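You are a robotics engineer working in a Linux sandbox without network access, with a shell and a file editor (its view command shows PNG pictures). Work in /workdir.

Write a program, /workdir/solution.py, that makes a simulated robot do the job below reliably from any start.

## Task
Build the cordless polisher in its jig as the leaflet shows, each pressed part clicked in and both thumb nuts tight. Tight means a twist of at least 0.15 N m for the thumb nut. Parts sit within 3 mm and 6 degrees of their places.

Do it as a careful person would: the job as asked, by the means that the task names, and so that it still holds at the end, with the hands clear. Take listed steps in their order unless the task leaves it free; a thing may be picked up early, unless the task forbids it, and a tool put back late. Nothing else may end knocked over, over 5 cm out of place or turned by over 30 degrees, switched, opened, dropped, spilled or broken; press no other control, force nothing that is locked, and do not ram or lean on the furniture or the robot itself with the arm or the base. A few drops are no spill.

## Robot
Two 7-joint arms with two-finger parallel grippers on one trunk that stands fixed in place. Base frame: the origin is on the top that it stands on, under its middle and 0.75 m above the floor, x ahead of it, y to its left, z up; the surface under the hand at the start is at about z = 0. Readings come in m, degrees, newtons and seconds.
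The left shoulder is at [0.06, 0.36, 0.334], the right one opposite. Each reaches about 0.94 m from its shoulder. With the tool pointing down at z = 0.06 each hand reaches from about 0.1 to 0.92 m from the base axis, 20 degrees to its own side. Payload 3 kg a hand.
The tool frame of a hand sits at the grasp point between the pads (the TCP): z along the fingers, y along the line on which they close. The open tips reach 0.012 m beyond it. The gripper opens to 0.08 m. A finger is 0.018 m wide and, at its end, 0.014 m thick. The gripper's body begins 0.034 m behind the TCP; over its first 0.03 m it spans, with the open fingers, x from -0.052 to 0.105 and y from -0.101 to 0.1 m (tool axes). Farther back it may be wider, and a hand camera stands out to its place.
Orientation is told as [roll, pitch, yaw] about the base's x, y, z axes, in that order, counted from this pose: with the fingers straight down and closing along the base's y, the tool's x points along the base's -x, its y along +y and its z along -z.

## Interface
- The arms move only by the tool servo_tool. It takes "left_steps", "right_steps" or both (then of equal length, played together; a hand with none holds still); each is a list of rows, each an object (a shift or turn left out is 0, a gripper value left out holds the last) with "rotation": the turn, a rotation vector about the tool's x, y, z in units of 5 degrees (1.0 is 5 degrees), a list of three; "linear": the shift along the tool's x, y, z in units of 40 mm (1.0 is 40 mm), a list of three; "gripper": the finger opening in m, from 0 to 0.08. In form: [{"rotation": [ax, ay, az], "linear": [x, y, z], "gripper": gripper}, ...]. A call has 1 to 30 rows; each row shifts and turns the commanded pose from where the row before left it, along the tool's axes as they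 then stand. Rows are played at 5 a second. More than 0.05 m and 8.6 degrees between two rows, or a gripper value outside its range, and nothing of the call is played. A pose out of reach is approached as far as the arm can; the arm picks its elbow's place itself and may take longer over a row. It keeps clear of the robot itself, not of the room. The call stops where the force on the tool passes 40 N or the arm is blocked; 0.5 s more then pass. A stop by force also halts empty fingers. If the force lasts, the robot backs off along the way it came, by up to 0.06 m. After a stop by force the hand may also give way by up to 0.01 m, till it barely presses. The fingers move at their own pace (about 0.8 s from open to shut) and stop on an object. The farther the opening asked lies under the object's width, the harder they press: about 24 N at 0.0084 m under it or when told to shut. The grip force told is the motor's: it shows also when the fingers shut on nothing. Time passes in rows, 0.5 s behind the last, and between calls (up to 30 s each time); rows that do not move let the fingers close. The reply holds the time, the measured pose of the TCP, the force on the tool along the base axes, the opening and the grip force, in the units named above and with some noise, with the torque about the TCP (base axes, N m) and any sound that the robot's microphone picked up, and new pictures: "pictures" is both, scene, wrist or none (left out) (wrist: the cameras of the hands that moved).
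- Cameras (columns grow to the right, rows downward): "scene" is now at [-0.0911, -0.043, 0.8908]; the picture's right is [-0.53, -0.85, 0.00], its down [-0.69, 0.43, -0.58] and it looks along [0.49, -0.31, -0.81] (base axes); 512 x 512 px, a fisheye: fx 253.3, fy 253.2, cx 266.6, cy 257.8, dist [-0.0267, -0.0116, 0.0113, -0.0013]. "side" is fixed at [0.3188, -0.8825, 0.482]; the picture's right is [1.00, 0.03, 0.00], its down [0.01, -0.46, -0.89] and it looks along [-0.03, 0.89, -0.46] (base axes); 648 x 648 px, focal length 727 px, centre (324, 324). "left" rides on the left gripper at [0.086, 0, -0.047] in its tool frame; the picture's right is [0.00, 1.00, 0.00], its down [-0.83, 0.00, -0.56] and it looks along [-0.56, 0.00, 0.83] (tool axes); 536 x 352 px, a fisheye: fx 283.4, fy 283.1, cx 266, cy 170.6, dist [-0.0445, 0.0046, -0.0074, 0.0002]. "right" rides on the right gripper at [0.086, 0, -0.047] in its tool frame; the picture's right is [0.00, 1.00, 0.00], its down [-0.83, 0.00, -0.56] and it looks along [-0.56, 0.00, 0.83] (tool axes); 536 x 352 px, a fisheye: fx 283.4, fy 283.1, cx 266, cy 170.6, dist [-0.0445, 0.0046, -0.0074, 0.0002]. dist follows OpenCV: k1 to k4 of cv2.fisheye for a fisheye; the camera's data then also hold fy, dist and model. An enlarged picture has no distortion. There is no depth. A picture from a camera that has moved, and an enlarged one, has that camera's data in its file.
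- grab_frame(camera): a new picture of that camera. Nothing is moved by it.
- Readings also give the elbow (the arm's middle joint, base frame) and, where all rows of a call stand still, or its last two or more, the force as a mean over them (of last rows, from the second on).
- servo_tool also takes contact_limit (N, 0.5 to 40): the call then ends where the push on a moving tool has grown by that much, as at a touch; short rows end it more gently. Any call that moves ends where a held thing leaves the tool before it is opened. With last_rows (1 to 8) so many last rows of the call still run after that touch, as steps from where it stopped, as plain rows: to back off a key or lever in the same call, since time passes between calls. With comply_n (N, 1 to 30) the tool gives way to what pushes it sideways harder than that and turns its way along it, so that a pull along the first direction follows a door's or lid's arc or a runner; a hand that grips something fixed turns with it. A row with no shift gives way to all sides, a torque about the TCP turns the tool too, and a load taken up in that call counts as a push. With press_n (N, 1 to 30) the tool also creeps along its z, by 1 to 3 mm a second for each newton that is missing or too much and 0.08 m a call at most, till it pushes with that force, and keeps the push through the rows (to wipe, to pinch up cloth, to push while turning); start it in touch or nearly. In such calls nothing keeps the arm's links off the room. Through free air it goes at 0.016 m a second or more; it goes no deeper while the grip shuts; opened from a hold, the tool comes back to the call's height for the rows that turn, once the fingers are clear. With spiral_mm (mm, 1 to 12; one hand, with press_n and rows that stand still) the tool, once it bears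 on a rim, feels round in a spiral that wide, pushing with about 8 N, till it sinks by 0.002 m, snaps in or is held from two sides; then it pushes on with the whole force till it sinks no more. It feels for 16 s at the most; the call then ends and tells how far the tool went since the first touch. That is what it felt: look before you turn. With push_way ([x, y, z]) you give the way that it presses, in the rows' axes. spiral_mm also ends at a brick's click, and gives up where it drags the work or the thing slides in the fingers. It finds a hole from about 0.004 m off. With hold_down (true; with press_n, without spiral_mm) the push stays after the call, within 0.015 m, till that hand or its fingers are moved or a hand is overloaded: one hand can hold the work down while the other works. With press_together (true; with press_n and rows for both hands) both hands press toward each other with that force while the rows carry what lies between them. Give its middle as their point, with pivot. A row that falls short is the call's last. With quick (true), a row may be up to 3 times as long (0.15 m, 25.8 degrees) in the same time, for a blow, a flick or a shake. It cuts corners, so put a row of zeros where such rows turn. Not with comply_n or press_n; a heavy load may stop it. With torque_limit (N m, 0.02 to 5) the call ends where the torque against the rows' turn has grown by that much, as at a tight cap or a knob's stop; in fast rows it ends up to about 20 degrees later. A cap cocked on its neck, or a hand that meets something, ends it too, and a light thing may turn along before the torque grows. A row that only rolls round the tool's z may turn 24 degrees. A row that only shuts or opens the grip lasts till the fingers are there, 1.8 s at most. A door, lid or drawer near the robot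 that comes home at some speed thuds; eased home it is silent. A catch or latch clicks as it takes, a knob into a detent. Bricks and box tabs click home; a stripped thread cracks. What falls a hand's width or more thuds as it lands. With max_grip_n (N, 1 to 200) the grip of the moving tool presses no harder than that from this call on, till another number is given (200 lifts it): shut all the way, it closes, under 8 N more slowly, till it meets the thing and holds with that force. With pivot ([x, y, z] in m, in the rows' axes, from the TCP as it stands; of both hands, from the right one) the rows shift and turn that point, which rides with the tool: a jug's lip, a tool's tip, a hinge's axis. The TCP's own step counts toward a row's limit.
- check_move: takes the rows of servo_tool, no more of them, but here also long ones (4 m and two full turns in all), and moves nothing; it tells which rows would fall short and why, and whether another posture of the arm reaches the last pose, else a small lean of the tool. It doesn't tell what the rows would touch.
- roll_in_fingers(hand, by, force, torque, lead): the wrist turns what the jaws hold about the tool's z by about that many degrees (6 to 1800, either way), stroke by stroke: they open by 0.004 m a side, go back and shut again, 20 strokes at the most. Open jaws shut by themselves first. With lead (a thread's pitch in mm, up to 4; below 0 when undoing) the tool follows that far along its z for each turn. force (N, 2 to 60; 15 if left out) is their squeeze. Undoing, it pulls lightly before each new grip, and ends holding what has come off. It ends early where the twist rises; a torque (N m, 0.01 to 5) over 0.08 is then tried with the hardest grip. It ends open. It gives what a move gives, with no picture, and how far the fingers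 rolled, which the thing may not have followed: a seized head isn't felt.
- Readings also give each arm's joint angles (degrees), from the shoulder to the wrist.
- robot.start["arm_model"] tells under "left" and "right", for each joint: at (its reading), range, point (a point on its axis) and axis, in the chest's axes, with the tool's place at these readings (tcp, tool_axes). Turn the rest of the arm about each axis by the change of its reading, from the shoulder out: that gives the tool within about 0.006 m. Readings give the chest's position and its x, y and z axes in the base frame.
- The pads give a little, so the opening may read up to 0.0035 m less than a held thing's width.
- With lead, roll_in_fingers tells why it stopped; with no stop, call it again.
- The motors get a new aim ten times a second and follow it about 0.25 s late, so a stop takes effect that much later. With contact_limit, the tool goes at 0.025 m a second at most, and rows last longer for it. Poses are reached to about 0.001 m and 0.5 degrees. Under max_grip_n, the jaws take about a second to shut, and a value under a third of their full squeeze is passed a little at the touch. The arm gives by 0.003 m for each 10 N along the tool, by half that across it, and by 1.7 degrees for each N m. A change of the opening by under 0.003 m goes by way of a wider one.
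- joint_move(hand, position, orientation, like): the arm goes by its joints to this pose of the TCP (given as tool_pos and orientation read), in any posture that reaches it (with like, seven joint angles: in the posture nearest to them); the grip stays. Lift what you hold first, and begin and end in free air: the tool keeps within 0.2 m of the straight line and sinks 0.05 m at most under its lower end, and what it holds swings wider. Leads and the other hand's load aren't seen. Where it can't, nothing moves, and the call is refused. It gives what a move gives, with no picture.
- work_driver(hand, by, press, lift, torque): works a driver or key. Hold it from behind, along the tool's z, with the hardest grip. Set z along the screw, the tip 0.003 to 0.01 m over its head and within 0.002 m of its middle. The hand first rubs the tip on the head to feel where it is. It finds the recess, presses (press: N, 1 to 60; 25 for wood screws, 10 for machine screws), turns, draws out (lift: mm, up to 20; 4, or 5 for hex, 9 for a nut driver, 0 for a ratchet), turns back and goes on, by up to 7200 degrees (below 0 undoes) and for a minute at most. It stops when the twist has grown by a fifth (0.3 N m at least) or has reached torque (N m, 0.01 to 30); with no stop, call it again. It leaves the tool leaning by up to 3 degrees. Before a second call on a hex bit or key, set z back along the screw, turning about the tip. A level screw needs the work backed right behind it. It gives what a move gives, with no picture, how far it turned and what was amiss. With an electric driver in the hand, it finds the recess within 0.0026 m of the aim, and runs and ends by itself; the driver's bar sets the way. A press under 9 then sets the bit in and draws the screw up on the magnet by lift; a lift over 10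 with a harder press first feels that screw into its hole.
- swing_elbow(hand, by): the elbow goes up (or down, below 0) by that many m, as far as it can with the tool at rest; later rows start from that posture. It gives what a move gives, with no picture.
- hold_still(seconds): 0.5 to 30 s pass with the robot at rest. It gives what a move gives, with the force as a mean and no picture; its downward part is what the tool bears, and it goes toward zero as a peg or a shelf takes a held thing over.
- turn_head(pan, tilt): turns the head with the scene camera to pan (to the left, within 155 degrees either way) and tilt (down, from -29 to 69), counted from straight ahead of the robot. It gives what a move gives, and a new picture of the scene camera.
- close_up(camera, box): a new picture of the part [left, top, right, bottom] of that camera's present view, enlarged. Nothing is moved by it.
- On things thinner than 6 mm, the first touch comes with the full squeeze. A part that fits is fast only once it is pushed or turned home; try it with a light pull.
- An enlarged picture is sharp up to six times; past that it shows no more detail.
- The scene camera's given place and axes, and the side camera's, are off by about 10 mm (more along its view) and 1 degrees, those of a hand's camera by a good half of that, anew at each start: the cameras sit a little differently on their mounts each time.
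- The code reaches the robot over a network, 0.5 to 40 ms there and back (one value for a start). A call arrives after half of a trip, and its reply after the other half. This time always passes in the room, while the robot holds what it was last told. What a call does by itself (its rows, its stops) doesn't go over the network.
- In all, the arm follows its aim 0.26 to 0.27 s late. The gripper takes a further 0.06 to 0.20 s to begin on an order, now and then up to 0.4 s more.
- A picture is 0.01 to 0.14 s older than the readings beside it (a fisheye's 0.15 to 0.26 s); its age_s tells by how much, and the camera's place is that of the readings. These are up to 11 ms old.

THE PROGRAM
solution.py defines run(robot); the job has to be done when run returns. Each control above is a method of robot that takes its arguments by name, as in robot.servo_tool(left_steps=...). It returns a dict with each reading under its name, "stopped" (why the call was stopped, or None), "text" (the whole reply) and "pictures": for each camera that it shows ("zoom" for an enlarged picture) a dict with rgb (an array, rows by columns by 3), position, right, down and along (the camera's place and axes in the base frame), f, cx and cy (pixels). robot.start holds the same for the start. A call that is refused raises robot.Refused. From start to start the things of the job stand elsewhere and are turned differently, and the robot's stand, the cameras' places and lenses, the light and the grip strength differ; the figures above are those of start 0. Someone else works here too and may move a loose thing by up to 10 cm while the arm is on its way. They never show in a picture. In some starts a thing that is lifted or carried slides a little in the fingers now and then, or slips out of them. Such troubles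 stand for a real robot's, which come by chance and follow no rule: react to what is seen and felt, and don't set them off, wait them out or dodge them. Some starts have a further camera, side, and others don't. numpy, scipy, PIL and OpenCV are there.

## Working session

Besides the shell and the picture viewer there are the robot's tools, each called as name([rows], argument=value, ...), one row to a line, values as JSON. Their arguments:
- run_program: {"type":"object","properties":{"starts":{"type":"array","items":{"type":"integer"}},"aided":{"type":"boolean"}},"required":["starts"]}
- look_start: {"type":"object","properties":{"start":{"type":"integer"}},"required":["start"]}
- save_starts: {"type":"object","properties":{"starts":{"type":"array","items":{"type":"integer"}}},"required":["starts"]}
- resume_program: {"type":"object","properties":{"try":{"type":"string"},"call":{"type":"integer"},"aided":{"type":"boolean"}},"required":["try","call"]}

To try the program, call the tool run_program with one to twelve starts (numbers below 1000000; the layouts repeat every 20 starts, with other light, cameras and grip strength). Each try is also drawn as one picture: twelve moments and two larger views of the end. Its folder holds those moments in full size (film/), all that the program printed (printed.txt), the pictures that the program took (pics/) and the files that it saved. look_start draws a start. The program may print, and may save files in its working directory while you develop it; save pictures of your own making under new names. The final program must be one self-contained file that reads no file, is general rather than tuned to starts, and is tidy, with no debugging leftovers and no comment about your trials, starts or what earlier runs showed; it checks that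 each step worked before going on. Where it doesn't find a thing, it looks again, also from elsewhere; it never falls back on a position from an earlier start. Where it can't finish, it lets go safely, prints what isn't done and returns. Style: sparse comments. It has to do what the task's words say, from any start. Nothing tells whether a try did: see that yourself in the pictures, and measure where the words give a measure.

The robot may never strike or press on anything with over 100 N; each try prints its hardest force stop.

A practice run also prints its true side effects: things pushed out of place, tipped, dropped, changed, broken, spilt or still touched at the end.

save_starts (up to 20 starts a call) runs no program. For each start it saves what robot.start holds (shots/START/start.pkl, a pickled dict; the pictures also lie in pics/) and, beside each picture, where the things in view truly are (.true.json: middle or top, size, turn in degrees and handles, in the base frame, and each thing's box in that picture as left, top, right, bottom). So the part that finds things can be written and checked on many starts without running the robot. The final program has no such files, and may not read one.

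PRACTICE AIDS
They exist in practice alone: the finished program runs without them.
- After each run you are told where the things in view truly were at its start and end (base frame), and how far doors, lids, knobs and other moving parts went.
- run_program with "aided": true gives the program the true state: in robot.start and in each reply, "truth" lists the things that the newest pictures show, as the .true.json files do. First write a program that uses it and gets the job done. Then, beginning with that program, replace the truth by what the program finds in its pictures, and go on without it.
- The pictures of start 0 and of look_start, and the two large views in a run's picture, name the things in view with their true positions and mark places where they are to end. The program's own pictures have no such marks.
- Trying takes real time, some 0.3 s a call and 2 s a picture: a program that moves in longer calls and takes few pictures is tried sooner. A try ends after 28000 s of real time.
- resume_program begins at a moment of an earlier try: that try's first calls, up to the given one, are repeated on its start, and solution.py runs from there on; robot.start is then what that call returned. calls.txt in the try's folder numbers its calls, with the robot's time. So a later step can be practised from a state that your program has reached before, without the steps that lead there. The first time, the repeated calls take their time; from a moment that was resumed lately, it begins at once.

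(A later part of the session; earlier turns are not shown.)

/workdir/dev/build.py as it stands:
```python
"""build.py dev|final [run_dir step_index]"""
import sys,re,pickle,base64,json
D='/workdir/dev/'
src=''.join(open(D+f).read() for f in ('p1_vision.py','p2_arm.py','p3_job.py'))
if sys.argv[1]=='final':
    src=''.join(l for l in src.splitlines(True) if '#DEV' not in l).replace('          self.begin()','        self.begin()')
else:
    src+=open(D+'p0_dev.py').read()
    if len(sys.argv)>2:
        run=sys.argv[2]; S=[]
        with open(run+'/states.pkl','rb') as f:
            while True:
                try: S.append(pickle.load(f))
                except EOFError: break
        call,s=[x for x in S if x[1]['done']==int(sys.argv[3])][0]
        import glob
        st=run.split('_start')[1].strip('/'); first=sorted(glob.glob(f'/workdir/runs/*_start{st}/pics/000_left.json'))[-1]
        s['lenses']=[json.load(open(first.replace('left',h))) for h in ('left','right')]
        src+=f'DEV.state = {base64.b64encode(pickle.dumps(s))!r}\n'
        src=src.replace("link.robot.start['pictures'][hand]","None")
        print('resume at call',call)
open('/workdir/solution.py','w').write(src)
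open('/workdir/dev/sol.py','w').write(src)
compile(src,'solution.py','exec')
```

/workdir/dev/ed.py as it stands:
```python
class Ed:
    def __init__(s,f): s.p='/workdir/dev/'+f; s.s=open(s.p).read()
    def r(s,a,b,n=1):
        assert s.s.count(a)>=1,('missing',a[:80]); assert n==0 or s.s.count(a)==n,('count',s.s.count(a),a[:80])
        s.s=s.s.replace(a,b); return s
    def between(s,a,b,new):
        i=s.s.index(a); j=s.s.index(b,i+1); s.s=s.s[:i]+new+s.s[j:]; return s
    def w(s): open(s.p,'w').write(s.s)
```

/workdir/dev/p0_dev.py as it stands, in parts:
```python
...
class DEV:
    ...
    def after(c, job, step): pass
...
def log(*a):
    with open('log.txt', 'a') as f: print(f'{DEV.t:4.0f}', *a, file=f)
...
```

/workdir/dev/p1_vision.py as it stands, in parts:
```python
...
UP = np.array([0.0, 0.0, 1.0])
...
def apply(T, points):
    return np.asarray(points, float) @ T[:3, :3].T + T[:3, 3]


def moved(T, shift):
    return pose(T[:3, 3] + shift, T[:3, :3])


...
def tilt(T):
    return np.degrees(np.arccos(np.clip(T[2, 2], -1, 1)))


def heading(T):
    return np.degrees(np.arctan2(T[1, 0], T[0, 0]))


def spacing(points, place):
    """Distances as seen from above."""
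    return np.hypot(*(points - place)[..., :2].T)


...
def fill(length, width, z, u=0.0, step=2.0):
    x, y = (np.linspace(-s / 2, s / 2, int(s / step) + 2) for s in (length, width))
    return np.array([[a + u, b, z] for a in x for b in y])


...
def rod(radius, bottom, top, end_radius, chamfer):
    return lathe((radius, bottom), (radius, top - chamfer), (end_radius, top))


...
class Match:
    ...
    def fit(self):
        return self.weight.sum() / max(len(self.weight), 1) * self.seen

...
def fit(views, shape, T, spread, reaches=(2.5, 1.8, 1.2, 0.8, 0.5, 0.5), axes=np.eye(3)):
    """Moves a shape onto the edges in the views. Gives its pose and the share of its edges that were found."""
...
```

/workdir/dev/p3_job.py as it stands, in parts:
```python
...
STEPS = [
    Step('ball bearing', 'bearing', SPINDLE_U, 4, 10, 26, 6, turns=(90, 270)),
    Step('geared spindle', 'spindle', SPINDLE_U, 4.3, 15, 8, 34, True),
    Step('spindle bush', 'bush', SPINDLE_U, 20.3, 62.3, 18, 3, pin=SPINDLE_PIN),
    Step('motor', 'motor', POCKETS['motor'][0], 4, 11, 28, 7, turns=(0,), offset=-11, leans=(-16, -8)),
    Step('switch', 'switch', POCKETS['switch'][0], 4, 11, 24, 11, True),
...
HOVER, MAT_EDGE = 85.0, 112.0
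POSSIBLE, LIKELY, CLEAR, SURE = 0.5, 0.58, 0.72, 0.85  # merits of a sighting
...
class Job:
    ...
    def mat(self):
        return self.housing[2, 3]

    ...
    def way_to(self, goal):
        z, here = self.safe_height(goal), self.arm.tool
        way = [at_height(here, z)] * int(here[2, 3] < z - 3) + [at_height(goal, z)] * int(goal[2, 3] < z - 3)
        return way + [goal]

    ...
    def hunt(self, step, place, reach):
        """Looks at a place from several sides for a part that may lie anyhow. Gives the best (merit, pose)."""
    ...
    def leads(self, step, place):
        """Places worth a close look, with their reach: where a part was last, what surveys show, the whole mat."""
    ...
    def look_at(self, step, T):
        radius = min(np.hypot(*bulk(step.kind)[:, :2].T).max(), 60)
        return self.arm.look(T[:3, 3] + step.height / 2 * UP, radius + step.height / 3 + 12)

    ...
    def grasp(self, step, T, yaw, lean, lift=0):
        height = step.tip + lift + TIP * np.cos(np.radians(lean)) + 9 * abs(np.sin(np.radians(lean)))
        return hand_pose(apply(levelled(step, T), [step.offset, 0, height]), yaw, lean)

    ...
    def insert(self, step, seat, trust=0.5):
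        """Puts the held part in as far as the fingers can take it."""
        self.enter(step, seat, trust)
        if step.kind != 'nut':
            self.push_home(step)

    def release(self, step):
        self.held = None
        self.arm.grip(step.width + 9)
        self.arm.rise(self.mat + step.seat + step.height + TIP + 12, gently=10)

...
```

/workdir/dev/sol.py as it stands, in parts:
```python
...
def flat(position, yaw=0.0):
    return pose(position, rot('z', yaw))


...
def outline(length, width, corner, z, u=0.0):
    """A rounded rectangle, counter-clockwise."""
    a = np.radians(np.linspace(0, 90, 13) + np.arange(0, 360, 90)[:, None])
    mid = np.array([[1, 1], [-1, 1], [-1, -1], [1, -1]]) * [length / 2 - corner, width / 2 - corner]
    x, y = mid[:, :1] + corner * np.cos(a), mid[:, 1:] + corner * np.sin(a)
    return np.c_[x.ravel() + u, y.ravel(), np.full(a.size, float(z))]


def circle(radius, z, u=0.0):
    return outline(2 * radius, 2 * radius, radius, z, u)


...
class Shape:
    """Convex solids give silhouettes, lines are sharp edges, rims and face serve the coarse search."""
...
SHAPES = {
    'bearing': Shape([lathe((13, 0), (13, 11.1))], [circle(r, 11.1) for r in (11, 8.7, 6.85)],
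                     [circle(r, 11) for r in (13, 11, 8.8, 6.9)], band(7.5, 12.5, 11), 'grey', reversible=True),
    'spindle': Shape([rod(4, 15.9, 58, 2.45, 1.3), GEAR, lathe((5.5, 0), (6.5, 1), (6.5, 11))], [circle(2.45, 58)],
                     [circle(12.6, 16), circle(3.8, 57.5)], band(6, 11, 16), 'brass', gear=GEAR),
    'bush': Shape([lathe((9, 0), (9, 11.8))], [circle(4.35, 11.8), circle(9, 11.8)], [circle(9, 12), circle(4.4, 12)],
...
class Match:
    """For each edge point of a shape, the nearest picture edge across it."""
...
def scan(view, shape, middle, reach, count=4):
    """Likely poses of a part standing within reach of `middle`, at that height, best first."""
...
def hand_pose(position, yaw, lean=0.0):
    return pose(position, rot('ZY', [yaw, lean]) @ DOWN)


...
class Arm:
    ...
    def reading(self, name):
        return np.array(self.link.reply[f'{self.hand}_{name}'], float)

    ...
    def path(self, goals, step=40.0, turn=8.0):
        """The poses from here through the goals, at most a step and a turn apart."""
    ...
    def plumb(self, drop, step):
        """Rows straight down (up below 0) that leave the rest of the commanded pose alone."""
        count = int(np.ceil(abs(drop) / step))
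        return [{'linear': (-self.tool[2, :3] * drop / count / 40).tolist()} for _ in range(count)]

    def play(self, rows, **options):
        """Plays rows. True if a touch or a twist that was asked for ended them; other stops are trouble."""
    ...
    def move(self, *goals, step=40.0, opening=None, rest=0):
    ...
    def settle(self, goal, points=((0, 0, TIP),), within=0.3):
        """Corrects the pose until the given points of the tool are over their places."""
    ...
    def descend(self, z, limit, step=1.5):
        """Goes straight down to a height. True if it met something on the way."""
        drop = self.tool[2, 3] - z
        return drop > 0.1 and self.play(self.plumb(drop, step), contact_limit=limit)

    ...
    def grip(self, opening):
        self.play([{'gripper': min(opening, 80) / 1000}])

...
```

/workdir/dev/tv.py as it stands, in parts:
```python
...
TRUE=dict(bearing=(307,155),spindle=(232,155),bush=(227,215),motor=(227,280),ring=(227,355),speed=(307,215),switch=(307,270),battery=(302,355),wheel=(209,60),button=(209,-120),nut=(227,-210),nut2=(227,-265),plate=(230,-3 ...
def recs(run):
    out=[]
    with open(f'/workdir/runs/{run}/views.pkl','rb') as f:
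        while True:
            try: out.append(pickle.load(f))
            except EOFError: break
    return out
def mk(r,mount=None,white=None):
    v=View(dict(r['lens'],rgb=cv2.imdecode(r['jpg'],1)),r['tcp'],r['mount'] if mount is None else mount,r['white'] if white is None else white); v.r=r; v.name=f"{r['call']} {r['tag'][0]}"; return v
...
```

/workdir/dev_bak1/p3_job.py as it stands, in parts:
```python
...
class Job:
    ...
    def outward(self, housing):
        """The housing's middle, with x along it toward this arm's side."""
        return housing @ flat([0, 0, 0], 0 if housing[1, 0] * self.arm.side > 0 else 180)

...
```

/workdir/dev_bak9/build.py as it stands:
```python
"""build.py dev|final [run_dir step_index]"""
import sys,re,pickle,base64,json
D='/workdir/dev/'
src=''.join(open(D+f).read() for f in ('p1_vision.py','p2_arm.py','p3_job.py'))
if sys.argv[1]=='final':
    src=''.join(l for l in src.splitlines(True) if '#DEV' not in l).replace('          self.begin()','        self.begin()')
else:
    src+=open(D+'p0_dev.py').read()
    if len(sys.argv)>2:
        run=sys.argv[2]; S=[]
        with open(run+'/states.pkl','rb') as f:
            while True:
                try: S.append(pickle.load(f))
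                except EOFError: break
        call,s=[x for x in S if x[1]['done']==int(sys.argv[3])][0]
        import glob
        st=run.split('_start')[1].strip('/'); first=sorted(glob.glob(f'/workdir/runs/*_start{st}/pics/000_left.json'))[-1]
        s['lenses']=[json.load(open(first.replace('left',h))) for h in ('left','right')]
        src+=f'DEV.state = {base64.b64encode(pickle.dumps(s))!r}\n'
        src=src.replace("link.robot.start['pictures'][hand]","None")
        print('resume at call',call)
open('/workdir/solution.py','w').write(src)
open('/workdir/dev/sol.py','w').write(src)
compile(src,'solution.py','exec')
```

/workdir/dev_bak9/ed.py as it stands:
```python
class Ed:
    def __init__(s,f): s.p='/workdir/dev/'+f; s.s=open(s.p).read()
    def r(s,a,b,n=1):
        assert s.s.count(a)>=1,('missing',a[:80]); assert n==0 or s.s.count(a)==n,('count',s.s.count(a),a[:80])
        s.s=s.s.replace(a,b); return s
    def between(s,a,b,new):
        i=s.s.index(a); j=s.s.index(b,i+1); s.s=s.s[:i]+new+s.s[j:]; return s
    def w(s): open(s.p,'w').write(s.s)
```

View /tmp/v63.png

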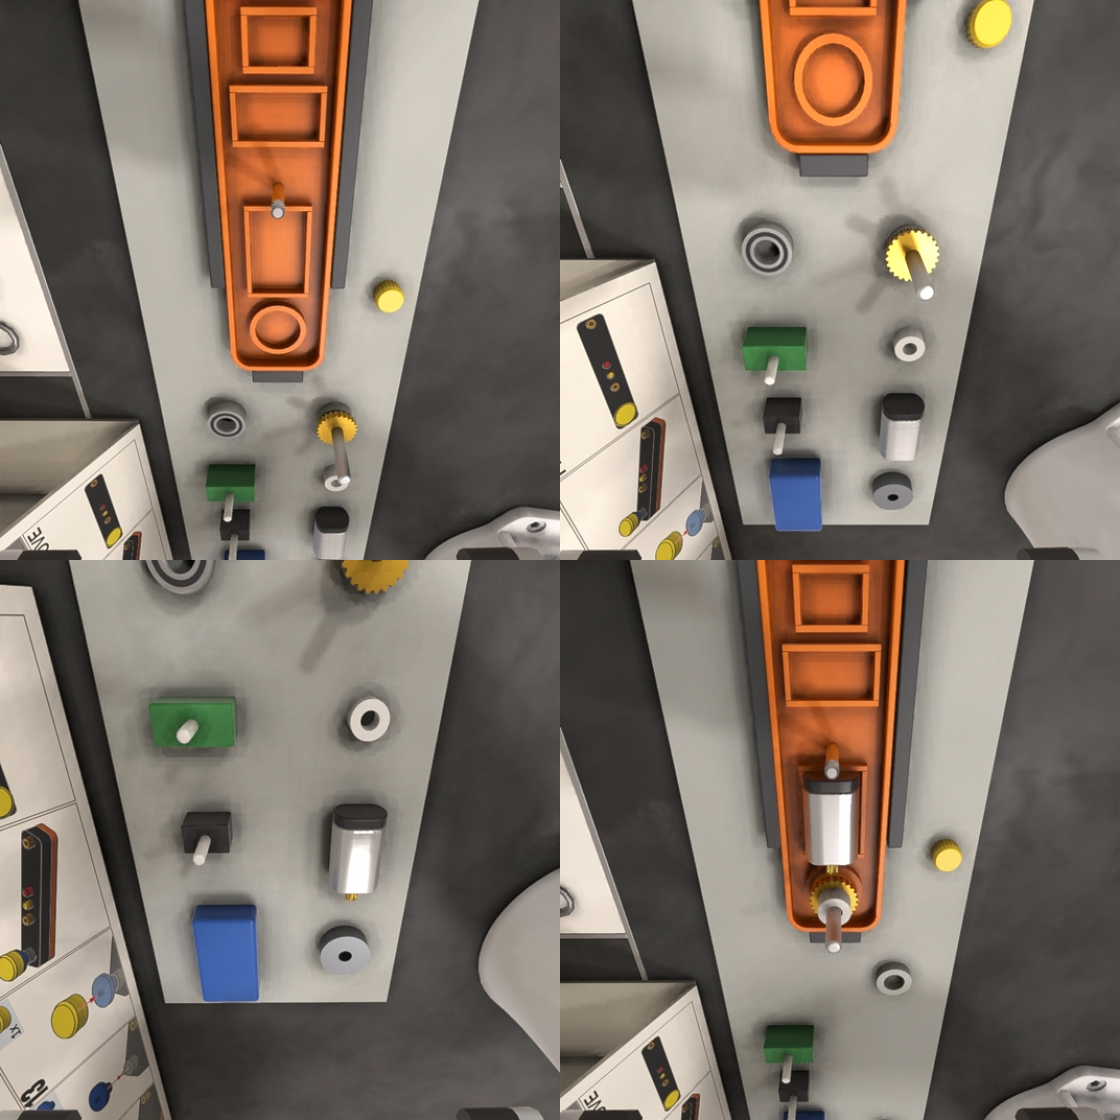

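```bash
cd /workdir/dev; cat > /tmp/v4.py <<'E'
from tv import *
import collections,os
sw=SHAPES['switch']
ALT={'switch':sw,'sw2':Shape(sw.solids,[],[outline(16,24,.8,19.7),outline(16,24,.8,.5)],sw.face,'black',180),
'sw3':Shape(sw.solids,[],[outline(16,24,.8,19.7),outline(16,24,.8,.5),circle(2.7,42.5)],sw.face,'black',180),
'sw4':Shape(sw.solids,[],[outline(16,24,.8,19.7),circle(2.7,42.5)],sw.face,'black',180)}
for k in ('motor','bush','ring','bearing','spindle'): ALT[k]=SHAPES[k]
D=collections.defaultdict(list)
for run in sorted(glob.glob('/workdir/runs/03[38]_*'))[int(sys.argv[1])::2]:
    R=[r for r in recs(os.path.basename(run)) if r['tag'][0]=='survey' and r['hand']=='right' and r['call']<80]
    for r in R[1:3]:
        v=mk(r); origin=v.camera[:3,3]; mid=np.r_[origin[:2]+np.array([0,1])*.55*origin[2],6]
        for n,sh in ALT.items():
            p=np.array(TRUE['switch' if n[:2]=='sw' else n])
            if abs(p-mid[:2]).max()>.7*origin[2] or Match(v,sh,flat([*p,6],90),.5).seen<.95: continue
            d=[np.linalg.norm(T[:2,3]-p)<3 for T in scan(v,sh,mid,.7*origin[2],20)]
            D[n].append(int(np.argmax(d)) if any(d) else 99)
for n,v in D.items(): print(n,v)
E
for i in 0 1; do PYTHONPATH=.:$PYTHONPATH timeout 400 python /tmp/v4.py $i > /tmp/o$i.txt & done; wait; cat /tmp/o0.txt /tmp/o1.txt
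```

```text
switch [2, 2, 2, 3, 2, 3, 2, 99, 2, 2, 4, 2, 4, 6, 4, 2, 13, 2, 99, 2, 99, 2, 4]
sw2 [0, 0, 0, 0, 0, 0, 0, 0, 0, 0, 0, 0, 1, 0, 0, 0, 0, 0, 0, 0, 99, 0, 0]
sw3 [0, 0, 0, 0, 0, 0, 0, 0, 0, 0, 0, 0, 0, 0, 0, 0, 0, 0, 0, 0, 0, 0, 0]
sw4 [0, 0, 0, 0, 0, 0, 0, 0, 0, 0, 0, 0, 0, 0, 0, 0, 0, 0, 0, 0, 0, 0, 0]
motor [0, 0, 0, 0, 0, 0, 0, 0, 0, 0, 0, 0, 0, 0, 0, 0, 0, 0, 0, 0, 0, 0, 0]
bush [0, 0, 0, 0, 0, 0, 0, 0, 0, 0, 0, 0, 0, 0, 0, 0, 0, 0, 0, 0, 0, 0, 0]
ring [0, 0, 0, 0, 0, 0, 0, 0, 0, 0, 0, 0, 0, 0, 0, 0, 0, 0, 0, 0, 0, 0, 0]
bearing [0, 0, 0, 0, 0, 0, 0, 0, 0, 0, 0, 0]
spindle [0, 0, 0, 0, 0, 0, 0, 0, 0, 0, 0, 0]Traceback (most recent call last):
  File "/tmp/v4.py", line 10, in <module>
    R=[r for r in recs(os.path.basename(run)) if r['tag'][0]=='survey' and r['hand']=='right' and r['call']<80]
                  ~~~~^^^^^^^^^^^^^^^^^^^^^^^
  File "/workdir/dev/tv.py", line 21, in recs
    with open(f'/workdir/runs/{run}/views.pkl','rb') as f:
         ~~~~^^^^^^^^^^^^^^^^^^^^^^^^^^^^^^^^^^^^^^^
FileNotFoundError: [Errno 2] No such file or directory: '/workdir/runs/033_start50/views.pkl'
```

```bash
cd /workdir/dev; cat > /tmp/e10.py <<'E'
from ed import Ed
Ed('p1_vision.py').r("""rod(2.8, 20, 43, 2.1, 0.7)], [], [outline(16, 24, 0.8, 19.7)],
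                    fill(13, 21, 20), 'black', 180),""","""rod(2.8, 20, 43, 2.1, 0.7)], [],
                    [outline(16, 24, 0.8, 19.7), outline(16, 24, 0.8, 0.5), circle(2.7, 42.5)], fill(13, 21, 20), 'black', 180),""").r(
"""else scan(view, shape, middle, reach)
    found = []""","""else scan(view, shape, middle, reach, 4 + int(reach / 40))
    found = []""").w()
e=Ed('p3_job.py')
e.r("""    def leads(self, step, place):
        \"\"\"Places worth a close look, with their reach: where a part was last, what surveys show, the whole mat.\"\"\"
        yield place, 55
""","""    def leads(self, step, last):
        \"\"\"Places worth a close look, with their reach: where a part was last, what surveys show, the whole mat.\"\"\"
        place = self.arm.tool[:3, 3] if last is None else last
        if last is not None:
            yield last, 55
""")
e.r("return np.linalg.norm(u - place) + 100","return np.linalg.norm(u - place) + (1000 if last is None else 100)")
e.r("""        last, self.lost = self.seat(step)[:3, 3] if self.lost is None else self.lost, None
        best = 0.0, None
""","""        last, self.lost, best = self.lost, None, (0.0, None)
""")
e.r("""            if 0.4 < found[0] < CLEAR and reach > 20:
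                found = self.hunt(step, apply(found[1], step.height / 2 * UP), 20)
""","""            middle = apply(found[1], step.height / 2 * UP)
            enough = 1.1 if spacing(middle, place) > reach and tilt(found[1]) > 4 else CLEAR * (reach > 20)
            if 0.4 < found[0] < enough:
                found = self.hunt(step, middle, 20)
""")
e.r("limits=(8, 14, 22)):","limits=(8, 14, 22, 8)):")
e.r("            arm.descend(top[2] - 6, limit)\n","""            if limit == 17: arm.descend(top[2] - 6, 10); log('   pretamp', step.kind)  #DEV
            arm.descend(top[2] - 3.5 - 0.3 * limit, limit)
""")
e.r("(10, 20)) > 2.5","(17, 22)) > 2.5")
e.w()
p=Ed('p0_dev.py')
p.r("""    def after(c, job, step): pass
""","""    def after(c, job, step):
        if step is not STEPS[-1] or not c.things: return
        arm = job.arm
        def zs():
            job.link('grab_frame', camera='scene'); th = c.things
            while isinstance(th, dict): th = th.get('things') or next(iter(th.values()), None)
            return {t['name'][-6:]: round(t['centre'][2] * 1000, 1) for t in th if abs(t['centre'][0] - .272) < .01}
        log('PULL before', zs())
        for s in (STEPS[10], STEPS[11], STEPS[14]):
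            seat = job.seat(s); yaw = heading(arm.outward(job.housing))
            arm.move(*job.way_to(hand_pose(seat[:3, 3] + (s.height + HOVER) * UP, yaw)), opening=s.width + 14, rest=2)
            T, sup = fit([job.look_at(s, seat)], SHAPES[s.kind], seat, [1, 1, 0, 0, 0, 0])
            tool = job.grasp(s, T, yaw, 0); above = moved(tool, 18 * UP)
            arm.move(above, step=20); arm.settle(above); arm.descend(tool[2, 3], 5, 4); arm.settle(tool, within=.2)
            arm.grip(s.width - 6); z0 = arm.tool[2, 3]; job.link.events.clear(); out = []
            log('PULL', s.kind, 'grip', arm.gap, arm.reading('gripper_force'), arm.reading('force'))
            for i in range(10):
                arm.play(arm.plumb(-0.7, 1) + [{}] * 3); out.append((round(arm.tool[2, 3] - z0, 1), arm.reading('force')[2]))
                if 'pop' in job.link.events: break
            log('PULL', s.kind, ' '.join(f'{a}:{b}' for a, b in out), 'POP' * ('pop' in job.link.events), zs())
            job.release(s)
""").w()
E
PYTHONPATH=.:$PYTHONPATH python /tmp/e10.py; cd ..; python dev/build.py dev; timeout 60 python - <<'E'
import pickle,sys
sys.path.insert(0,'/workdir/dev')
from tv import recs
r=recs('037_start21')[-1]; th=r['truth']
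print(type(th)); 
while isinstance(th, dict): th = th.get('things') or next(iter(th.values()), None)
print([(t['name'],t.get('centre')) for t in th])
E
```

```text
<class 'list'>
[('ball bearing', [0.273, 0.079, 0.016]), ('spindle bush', [0.227, 0.215, 0.012]), ('motor', [0.227, 0.285, 0.017]), ('battery pack', [0.302, 0.355, 0.016]), ('top shell', [0.316, -0.327, 0.018]), ('balance ring', [0.227, 0.355, 0.012]), ('geared spindle', [0.273, 0.079, 0.039]), ('speed control', [0.307, 0.215, 0.028]), ('switch', [0.307, 0.27, 0.028]), ('thumb nut', [0.227, -0.21, 0.012]), ('thumb nut', [0.227, -0.265, 0.012]), ('speed wheel', [0.209, 0.06, 0.012]), ('power button', [0.209, -0.12, 0.012]), ('backing plate', [0.23, -0.345, 0.02]), ('polishing pad', [0.23, -0.43, 0.017]), ('polisher housing', [0.272, -0.031, 0.03])]
```

```bash
cd /workdir/dev; cat > /tmp/e11.py <<'E'
from ed import Ed
Ed('p3_job.py').r("""            enough = 1.1 if spacing(middle, place) > reach and tilt(found[1]) > 4 else CLEAR * (reach > 20)
            if 0.4 < found[0] < enough:
""","""            doubtful = found[0] < CLEAR and reach > 20 or spacing(middle, place) > reach and tilt(found[1]) > 4
            if found[0] > 0.4 and doubtful:
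""").w()
E
PYTHONPATH=.:$PYTHONPATH python /tmp/e11.py; cd ..; python dev/build.py dev
```

```text
(no output)
```

run_program(starts=[66,74,75,76,77,78,79,80], aided=true)

```text
start 66: the program ran to its end; ended at 966 s after 739 calls; force stops 0; side effects: none; picture: runs/039_start66/film.png
truly, at the start (base frame, m): ball bearing middle [0.307, 0.155, 0.012], turned -90.0 degrees; spindle bush middle [0.227, 0.215, 0.012], turned -90.0 degrees; motor middle [0.227, 0.285, 0.017], turned -90.0 degrees; battery pack middle [0.302, 0.355, 0.016], turned -90.0 degrees; top shell middle [0.316, -0.327, 0.018], turned -90.0 degrees; balance ring middle [0.227, 0.355, 0.012], turned -90.0 degrees; geared spindle middle [0.232, 0.155, 0.035], turned -90.0 degrees; speed control middle [0.307, 0.215, 0.028], turned -90.0 degrees; switch middle [0.307, 0.27, 0.028], turned -90.0 degrees; thumb nut middle [0.227, -0.21, 0.012], turned -90.0 degrees; thumb nut middle [0.227, -0.265, 0.012], turned -90.0 degrees; speed wheel middle [0.209, 0.06, 0.012], turned -90.0 degrees; power button middle [0.209, -0.12, 0.012], turned -90.0 degrees; backing plate middle [0.23, -0.345, 0.02], turned -90.0 degrees; polishing pad middle [0.23, -0.43, 0.017], turned -90.0 degrees; white helmet right vent slider middle [0.702, -0.182, 0.246], slid to -0.0 (shut 0.0, open 0.009)
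truly, at the end (base frame, m): ball bearing middle [0.271, 0.08, 0.016], turned 46.0 degrees; spindle bush middle [0.271, 0.08, 0.033], turned -157.0 degrees; motor middle [0.272, 0.038, 0.021], turned -90.0 degrees; battery pack middle [0.271, -0.108, 0.02], turned -90.0 degrees; top shell middle [0.271, -0.03, 0.031], turned -90.0 degrees; balance ring middle [0.271, 0.08, 0.049], turned 156.0 degrees; geared spindle middle [0.271, 0.08, 0.04], turned -120.0 degrees; speed control middle [0.271, -0.03, 0.032], turned -90.0 degrees; switch middle [0.272, -0.057, 0.033], turned -90.0 degrees; thumb nut middle [0.271, 0.001, 0.049], turned 49.0 degrees; thumb nut middle [0.271, -0.154, 0.049], turned 61.0 degrees; speed wheel middle [0.271, -0.03, 0.051], turned 14.0 degrees; power button middle [0.272, -0.057, 0.052], turned -13.0 degrees; backing plate middle [0.271, 0.08, 0.071], turned -45.0 degrees; polishing pad middle [0.271, 0.08, 0.09], turned -31.0 degrees; polisher housing middle [0.271, -0.03, 0.03], turned -90.0 degrees
truly, parts that move: white helmet right vent slider slides from 0 (shut) to 9 (open) mm: -0 at the start, -0 to -0 on the way, -0 at the end; red helmet right vent slider slides from 0 (shut) to 9 (open) mm: -0 at the start, -0 to -0 on the way, -0 at the end
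second thumb nut: the fingers did not close on the second thumb nut

start 74: the program ran to its end; ended at 895 s after 691 calls; force stops 0; side effects: none; picture: runs/039_start74/film.png
truly, at the start (base frame, m): ball bearing middle [0.307, 0.155, 0.012], turned -90.0 degrees; spindle bush middle [0.227, 0.215, 0.012], turned -90.0 degrees; motor middle [0.227, 0.285, 0.017], turned -90.0 degrees; battery pack middle [0.302, 0.355, 0.016], turned -90.0 degrees; top shell middle [0.316, -0.327, 0.018], turned -90.0 degrees; balance ring middle [0.227, 0.355, 0.012], turned -90.0 degrees; geared spindle middle [0.232, 0.155, 0.035], turned -90.0 degrees; speed control middle [0.307, 0.215, 0.028], turned -90.0 degrees; switch middle [0.307, 0.27, 0.028], turned -90.0 degrees; thumb nut middle [0.227, -0.21, 0.012], turned -90.0 degrees; thumb nut middle [0.227, -0.265, 0.012], turned -90.0 degrees; speed wheel middle [0.209, 0.06, 0.012], turned -90.0 degrees; power button middle [0.209, -0.12, 0.012], turned -90.0 degrees; backing plate middle [0.23, -0.345, 0.02], turned -90.0 degrees; polishing pad middle [0.23, -0.43, 0.017], turned -90.0 degrees; white helmet right vent slider middle [0.702, -0.182, 0.246], slid to -0.0 (shut 0.0, open 0.009)
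truly, at the end (base frame, m): ball bearing middle [0.272, 0.08, 0.016], turned 48.0 degrees; spindle bush middle [0.272, 0.08, 0.033], turned -153.0 degrees; motor middle [0.272, 0.038, 0.021], turned -90.0 degrees; battery pack middle [0.272, -0.107, 0.02], turned -90.0 degrees; top shell middle [0.272, -0.03, 0.031], turned -90.0 degrees; balance ring middle [0.272, 0.08, 0.049], turned -157.0 degrees; geared spindle middle [0.272, 0.08, 0.04], turned -120.0 degrees; speed control middle [0.272, -0.029, 0.032], turned -90.0 degrees; switch middle [0.272, -0.056, 0.033], turned -89.0 degrees; thumb nut middle [0.272, 0.002, 0.049], turned 52.0 degrees; thumb nut middle [0.272, -0.153, 0.049], turned 39.0 degrees; speed wheel middle [0.272, -0.03, 0.051], turned 15.0 degrees; power button middle [0.272, -0.056, 0.052], turned -14.0 degrees; backing plate middle [0.272, 0.08, 0.071], turned -46.0 degrees; polishing pad middle [0.272, 0.08, 0.09], turned -30.0 degrees; polisher housing middle [0.272, -0.029, 0.03], turned -90.0 degrees
truly, parts that move: white helmet right vent slider slides from 0 (shut) to 9 (open) mm: -0 at the start, -0 to -0 on the way, -0 at the end; red helmet right vent slider slides from 0 (shut) to 9 (open) mm: -0 at the start, -0 to -0 on the way, -0 at the end

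start 75: the program ran to its end; ended at 953 s after 721 calls; force stops 0; side effects: none; picture: runs/039_start75/film.png
truly, at the start (base frame, m): ball bearing middle [0.307, 0.155, 0.012], turned -90.0 degrees; spindle bush middle [0.227, 0.215, 0.012], turned -90.0 degrees; motor middle [0.227, 0.285, 0.017], turned -90.0 degrees; battery pack middle [0.302, 0.355, 0.016], turned -90.0 degrees; top shell middle [0.316, -0.327, 0.018], turned -90.0 degrees; balance ring middle [0.227, 0.355, 0.012], turned -90.0 degrees; geared spindle middle [0.232, 0.155, 0.035], turned -90.0 degrees; speed control middle [0.307, 0.215, 0.028], turned -90.0 degrees; switch middle [0.307, 0.27, 0.028], turned -90.0 degrees; thumb nut middle [0.227, -0.21, 0.012], turned -90.0 degrees; thumb nut middle [0.227, -0.265, 0.012], turned -90.0 degrees; speed wheel middle [0.209, 0.06, 0.012], turned -90.0 degrees; power button middle [0.209, -0.12, 0.012], turned -90.0 degrees; backing plate middle [0.23, -0.345, 0.02], turned -90.0 degrees; polishing pad middle [0.23, -0.43, 0.017], turned -90.0 degrees; white helmet right vent slider middle [0.702, -0.182, 0.246], slid to -0.0 (shut 0.0, open 0.009)
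truly, at the end (base frame, m): ball bearing middle [0.272, 0.081, 0.016], turned 45.0 degrees; spindle bush middle [0.271, 0.08, 0.033], turned 22.0 degrees; motor middle [0.272, 0.038, 0.021], turned -90.0 degrees; battery pack middle [0.271, -0.108, 0.02], turned -90.0 degrees; top shell middle [0.271, -0.03, 0.031], turned -90.0 degrees; balance ring middle [0.272, 0.08, 0.049], turned -159.0 degrees; geared spindle middle [0.272, 0.08, 0.04], turned -120.0 degrees; speed control middle [0.272, -0.029, 0.032], turned -90.0 degrees; switch middle [0.272, -0.057, 0.033], turned -90.0 degrees; thumb nut middle [0.272, 0.002, 0.049], turned 50.0 degrees; thumb nut middle [0.271, -0.153, 0.049], turned 39.0 degrees; speed wheel middle [0.271, -0.03, 0.051], turned 14.0 degrees; power button middle [0.272, -0.057, 0.052], turned -15.0 degrees; backing plate middle [0.272, 0.081, 0.071], turned -45.0 degrees; polishing pad middle [0.272, 0.081, 0.09], turned -30.0 degrees; polisher housing middle [0.272, -0.029, 0.03], turned -90.0 degrees
truly, parts that move: white helmet right vent slider slides from 0 (shut) to 9 (open) mm: -0 at the start, -0 to -0 on the way, -0 at the end; red helmet right vent slider slides from 0 (shut) to 9 (open) mm: -0 at the start, -0 to -0 on the way, -0 at the end
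spindle bush: the fingers did not close on the spindle bush

start 76: the program ran to its end; ended at 1065 s after 760 calls; force stops 0; side effects: none; picture: runs/039_start76/film.png
truly, at the start (base frame, m): ball bearing middle [0.307, 0.155, 0.012], turned -90.0 degrees; spindle bush middle [0.227, 0.215, 0.012], turned -90.0 degrees; motor middle [0.227, 0.285, 0.017], turned -90.0 degrees; battery pack middle [0.302, 0.355, 0.016], turned -90.0 degrees; top shell middle [0.316, -0.327, 0.018], turned -90.0 degrees; balance ring middle [0.227, 0.355, 0.012], turned -90.0 degrees; geared spindle middle [0.232, 0.155, 0.035], turned -90.0 degrees; speed control middle [0.307, 0.215, 0.028], turned -90.0 degrees; switch middle [0.307, 0.27, 0.028], turned -90.0 degrees; thumb nut middle [0.227, -0.21, 0.012], turned -90.0 degrees; thumb nut middle [0.227, -0.265, 0.012], turned -90.0 degrees; speed wheel middle [0.209, 0.06, 0.012], turned -90.0 degrees; power button middle [0.209, -0.12, 0.012], turned -90.0 degrees; backing plate middle [0.23, -0.345, 0.02], turned -90.0 degrees; polishing pad middle [0.23, -0.43, 0.017], turned -90.0 degrees; red helmet right vent slider middle [0.643, 0.419, 0.207], slid to -0.0 (shut 0.0, open 0.009)
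truly, at the end (base frame, m): ball bearing middle [0.272, 0.08, 0.016], turned 44.0 degrees; spindle bush middle [0.272, 0.079, 0.033], turned -158.0 degrees; motor middle [0.273, 0.037, 0.021], turned -90.0 degrees; battery pack middle [0.271, -0.108, 0.02], turned -90.0 degrees; top shell middle [0.272, -0.031, 0.031], turned -90.0 degrees; balance ring middle [0.272, 0.079, 0.049], turned -158.0 degrees; geared spindle middle [0.272, 0.08, 0.04], turned -121.0 degrees; speed control middle [0.272, -0.03, 0.032], turned -91.0 degrees; switch middle [0.272, -0.057, 0.033], turned -90.0 degrees; thumb nut middle [0.272, 0.001, 0.049], turned 49.0 degrees; thumb nut middle [0.271, -0.154, 0.049], turned 39.0 degrees; speed wheel middle [0.272, -0.03, 0.051], turned 14.0 degrees; power button middle [0.272, -0.057, 0.052], turned -15.0 degrees; backing plate middle [0.272, 0.08, 0.071], turned -45.0 degrees; polishing pad middle [0.272, 0.08, 0.09], turned -30.0 degrees; polisher housing middle [0.272, -0.03, 0.03], turned -90.0 degrees
truly, parts that move: red helmet right vent slider slides from 0 (shut) to 9 (open) mm: -0 at the start, -0 to -0 on the way, -0 at the end; white helmet right vent slider slides from 0 (shut) to 9 (open) mm: -0 at the start, -0 to -0 on the way, -0 at the end
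motor: the fingers did not close on the motor

start 77: the program ran to its end; ended at 1038 s after 764 calls; force stops 0; side effects: none; picture: runs/039_start77/film.png
truly, at the start (base frame, m): ball bearing middle [0.307, 0.155, 0.012], turned -90.0 degrees; spindle bush middle [0.227, 0.215, 0.012], turned -90.0 degrees; motor middle [0.227, 0.285, 0.017], turned -90.0 degrees; battery pack middle [0.302, 0.355, 0.016], turned -90.0 degrees; top shell middle [0.316, -0.327, 0.018], turned -90.0 degrees; balance ring middle [0.227, 0.355, 0.012], turned -90.0 degrees; geared spindle middle [0.232, 0.155, 0.035], turned -90.0 degrees; speed control middle [0.307, 0.215, 0.028], turned -90.0 degrees; switch middle [0.307, 0.27, 0.028], turned -90.0 degrees; thumb nut middle [0.227, -0.21, 0.012], turned -90.0 degrees; thumb nut middle [0.227, -0.265, 0.012], turned -90.0 degrees; speed wheel middle [0.209, 0.06, 0.012], turned -90.0 degrees; power button middle [0.209, -0.12, 0.012], turned -90.0 degrees; backing plate middle [0.23, -0.345, 0.02], turned -90.0 degrees; polishing pad middle [0.23, -0.43, 0.017], turned -90.0 degrees; white helmet visor middle [0.546, -0.235, 0.1], turned to -0.0 degrees (shut 0.0, open 75.0)
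truly, at the end (base frame, m): ball bearing middle [0.272, 0.08, 0.016], turned 45.0 degrees; spindle bush middle [0.272, 0.08, 0.033], turned -153.0 degrees; motor middle [0.272, 0.038, 0.021], turned -90.0 degrees; battery pack middle [0.271, -0.108, 0.02], turned -90.0 degrees; top shell middle [0.272, -0.03, 0.031], turned -90.0 degrees; balance ring middle [0.272, 0.08, 0.049], turned -151.0 degrees; geared spindle middle [0.272, 0.08, 0.04], turned -120.0 degrees; speed control middle [0.272, -0.03, 0.032], turned -90.0 degrees; switch middle [0.272, -0.057, 0.033], turned -90.0 degrees; thumb nut middle [0.272, 0.001, 0.049], turned 51.0 degrees; thumb nut middle [0.272, -0.154, 0.049], turned 40.0 degrees; speed wheel middle [0.272, -0.03, 0.051], turned 14.0 degrees; power button middle [0.272, -0.057, 0.052], turned -11.0 degrees; backing plate middle [0.272, 0.08, 0.071], turned 31.0 degrees; polishing pad middle [0.272, 0.08, 0.09], turned -31.0 degrees; polisher housing middle [0.272, -0.03, 0.03], turned -90.0 degrees
truly, parts that move: white helmet visor turns from 0 (shut) to 75 (open) degrees: -0 at the start, -0 to -0 on the way, -0 at the end; white helmet right vent slider slides from 0 (shut) to 9 (open) mm: -0 at the start, -0 to -0 on the way, -0 at the end; red helmet visor turns from 0 (shut) to 75 (open) degrees: 39.6 at the start, 39.6 to 39.6 on the way, 39.6 at the end
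motor: stopped in row 10 (right hand): the held thing left the tool; the commanded pose is now the measured one
second thumb nut: the fingers did not close on the second thumb nut
second thumb nut: stopped in row 3 (left hand): the held thing left the tool; the commanded pose is now the measured one

start 78: the program ran to its end; ended at 998 s after 722 calls; force stops 0; side effects: none; picture: runs/039_start78/film.png
truly, at the start (base frame, m): ball bearing middle [0.307, 0.155, 0.012], turned -90.0 degrees; spindle bush middle [0.227, 0.215, 0.012], turned -90.0 degrees; motor middle [0.227, 0.285, 0.017], turned -90.0 degrees; battery pack middle [0.302, 0.355, 0.016], turned -90.0 degrees; top shell middle [0.316, -0.327, 0.018], turned -90.0 degrees; balance ring middle [0.227, 0.355, 0.012], turned -90.0 degrees; geared spindle middle [0.232, 0.155, 0.035], turned -90.0 degrees; speed control middle [0.307, 0.215, 0.028], turned -90.0 degrees; switch middle [0.307, 0.27, 0.028], turned -90.0 degrees; thumb nut middle [0.227, -0.21, 0.012], turned -90.0 degrees; thumb nut middle [0.227, -0.265, 0.012], turned -90.0 degrees; speed wheel middle [0.209, 0.06, 0.012], turned -90.0 degrees; power button middle [0.209, -0.12, 0.012], turned -90.0 degrees; backing plate middle [0.23, -0.345, 0.02], turned -90.0 degrees; polishing pad middle [0.23, -0.43, 0.017], turned -90.0 degrees; white helmet right vent slider middle [0.702, -0.182, 0.246], slid to -0.0 (shut 0.0, open 0.009)
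truly, at the end (base frame, m): ball bearing middle [0.272, 0.08, 0.016], turned 54.0 degrees; spindle bush middle [0.272, 0.08, 0.033], turned -109.0 degrees; motor middle [0.271, 0.038, 0.021], turned -90.0 degrees; battery pack middle [0.273, -0.107, 0.02], turned -90.0 degrees; top shell middle [0.272, -0.03, 0.031], turned -90.0 degrees; balance ring middle [0.272, 0.08, 0.049], turned -157.0 degrees; geared spindle middle [0.272, 0.081, 0.04], turned -116.0 degrees; speed control middle [0.272, -0.029, 0.032], turned -90.0 degrees; switch middle [0.272, -0.057, 0.033], turned -90.0 degrees; thumb nut middle [0.272, 0.002, 0.049], turned 51.0 degrees; thumb nut middle [0.273, -0.153, 0.049], turned 39.0 degrees; speed wheel middle [0.272, -0.03, 0.051], turned 12.0 degrees; power button middle [0.272, -0.057, 0.052], turned -15.0 degrees; backing plate middle [0.272, 0.081, 0.071], turned -45.0 degrees; polishing pad middle [0.272, 0.08, 0.091], turned -31.0 degrees; polisher housing middle [0.272, -0.029, 0.03], turned -90.0 degrees
truly, parts that move: white helmet right vent slider slides from 0 (shut) to 9 (open) mm: -0 at the start, -0 to -0 on the way, -0 at the end; red helmet right vent slider slides from 0 (shut) to 9 (open) mm: -0 at the start, -0 to -0 on the way, -0 at the end
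ball bearing: the fingers did not close on the ball bearing

start 79: the program ran to its end; ended at 1005 s after 772 calls; force stops 0; side effects: none; picture: runs/039_start79/film.png
truly, at the start (base frame, m): ball bearing middle [0.307, 0.155, 0.012], turned -90.0 degrees; spindle bush middle [0.227, 0.215, 0.012], turned -90.0 degrees; motor middle [0.227, 0.285, 0.017], turned -90.0 degrees; battery pack middle [0.302, 0.355, 0.016], turned -90.0 degrees; top shell middle [0.316, -0.327, 0.018], turned -90.0 degrees; balance ring middle [0.227, 0.355, 0.012], turned -90.0 degrees; geared spindle middle [0.232, 0.155, 0.035], turned -90.0 degrees; speed control middle [0.307, 0.215, 0.028], turned -90.0 degrees; switch middle [0.307, 0.27, 0.028], turned -90.0 degrees; thumb nut middle [0.227, -0.21, 0.012], turned -90.0 degrees; thumb nut middle [0.227, -0.265, 0.012], turned -90.0 degrees; speed wheel middle [0.209, 0.06, 0.012], turned -90.0 degrees; power button middle [0.209, -0.12, 0.012], turned -90.0 degrees; backing plate middle [0.23, -0.345, 0.02], turned -90.0 degrees; polishing pad middle [0.23, -0.43, 0.017], turned -90.0 degrees; red helmet right vent slider middle [0.643, 0.419, 0.207], slid to -0.0 (shut 0.0, open 0.009)
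truly, at the end (base frame, m): ball bearing middle [0.273, 0.081, 0.016], turned 48.0 degrees; spindle bush middle [0.273, 0.08, 0.033], turned -159.0 degrees; motor middle [0.273, 0.038, 0.021], turned -90.0 degrees; battery pack middle [0.272, -0.107, 0.02], turned -90.0 degrees; top shell middle [0.273, -0.03, 0.031], turned -90.0 degrees; balance ring middle [0.274, 0.08, 0.049], turned -158.0 degrees; geared spindle middle [0.273, 0.08, 0.04], turned -120.0 degrees; speed control middle [0.272, -0.03, 0.032], turned -90.0 degrees; switch middle [0.272, -0.056, 0.033], turned -90.0 degrees; thumb nut middle [0.272, 0.001, 0.049], turned 48.0 degrees; thumb nut middle [0.272, -0.154, 0.049], turned 39.0 degrees; speed wheel middle [0.272, -0.03, 0.051], turned 16.0 degrees; power button middle [0.272, -0.056, 0.052], turned -18.0 degrees; backing plate middle [0.273, 0.08, 0.071], turned -44.0 degrees; polishing pad middle [0.273, 0.08, 0.091], turned -33.0 degrees; polisher housing middle [0.272, -0.03, 0.03], turned -90.0 degrees
truly, parts that move: red helmet right vent slider slides from 0 (shut) to 9 (open) mm: -0 at the start, -0 to -0 on the way, -0 at the end; white helmet right vent slider slides from 0 (shut) to 9 (open) mm: -0 at the start, -0 to -0 on the way, -0 at the end
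geared spindle: the geared spindle has turned in the fingers

start 80: the program ran to its end; ended at 362 s after 258 calls; force stops 1, the hardest at 51 N; side effects: none; picture: runs/039_start80/film.png
truly, at the start (base frame, m): ball bearing middle [0.307, 0.155, 0.012], turned -90.0 degrees; spindle bush middle [0.227, 0.215, 0.012], turned -90.0 degrees; motor middle [0.227, 0.285, 0.017], turned -90.0 degrees; battery pack middle [0.302, 0.355, 0.016], turned -90.0 degrees; top shell middle [0.316, -0.327, 0.018], turned -90.0 degrees; balance ring middle [0.227, 0.355, 0.012], turned -90.0 degrees; geared spindle middle [0.232, 0.155, 0.035], turned -90.0 degrees; speed control middle [0.307, 0.215, 0.028], turned -90.0 degrees; switch middle [0.307, 0.27, 0.028], turned -90.0 degrees; thumb nut middle [0.227, -0.21, 0.012], turned -90.0 degrees; thumb nut middle [0.227, -0.265, 0.012], turned -90.0 degrees; speed wheel middle [0.209, 0.06, 0.012], turned -90.0 degrees; power button middle [0.209, -0.12, 0.012], turned -90.0 degrees; backing plate middle [0.23, -0.345, 0.02], turned -90.0 degrees; polishing pad middle [0.23, -0.43, 0.017], turned -90.0 degrees; white helmet right vent slider middle [0.702, -0.182, 0.246], slid to -0.0 (shut 0.0, open 0.009)
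truly, at the end (base frame, m): ball bearing middle [0.271, 0.081, 0.016], turned 45.0 degrees; spindle bush middle [0.323, 0.062, 0.017], turned 49.0 degrees; motor middle [0.21, 0.241, 0.017], turned 86.0 degrees; battery pack middle [0.302, 0.355, 0.016], turned -90.0 degrees; top shell middle [0.316, -0.327, 0.018], turned -90.0 degrees; balance ring middle [0.227, 0.355, 0.012], turned -90.0 degrees; geared spindle middle [0.307, 0.066, 0.021], turned -95.0 degrees; speed control middle [0.307, 0.215, 0.028], turned -90.0 degrees; switch middle [0.307, 0.27, 0.028], turned -90.0 degrees; thumb nut middle [0.227, -0.21, 0.012], turned -90.0 degrees; thumb nut middle [0.227, -0.265, 0.012], turned -90.0 degrees; speed wheel middle [0.209, 0.06, 0.012], turned -90.0 degrees; power button middle [0.209, -0.12, 0.012], turned -90.0 degrees; backing plate middle [0.23, -0.345, 0.02], turned -90.0 degrees; polishing pad middle [0.23, -0.43, 0.017], turned -90.0 degrees; polisher housing middle [0.271, -0.029, 0.03], turned -90.0 degrees
truly, parts that move: white helmet right vent slider slides from 0 (shut) to 9 (open) mm: -0 at the start, -0 to -0 on the way, -0 at the end; red helmet right vent slider slides from 0 (shut) to 9 (open) mm: -0 at the start, -0 to -0 on the way, -0 at the end
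motor: stopped in row 1 (right hand): the force on the tool passed its limit at 51 N (the readings are from after the stop); the commanded pose is now the measured one
motor: the motor has to be turned up
motor: no way was found to take the motor
motor: no way was found to take the motor
Stopped: no way was found to take the motor
Not done: motor, switch, speed control, battery pack, top shell, first thumb nut, second thumb nut, power button, speed wheel, balance ring, backing plate, polishing pad
```

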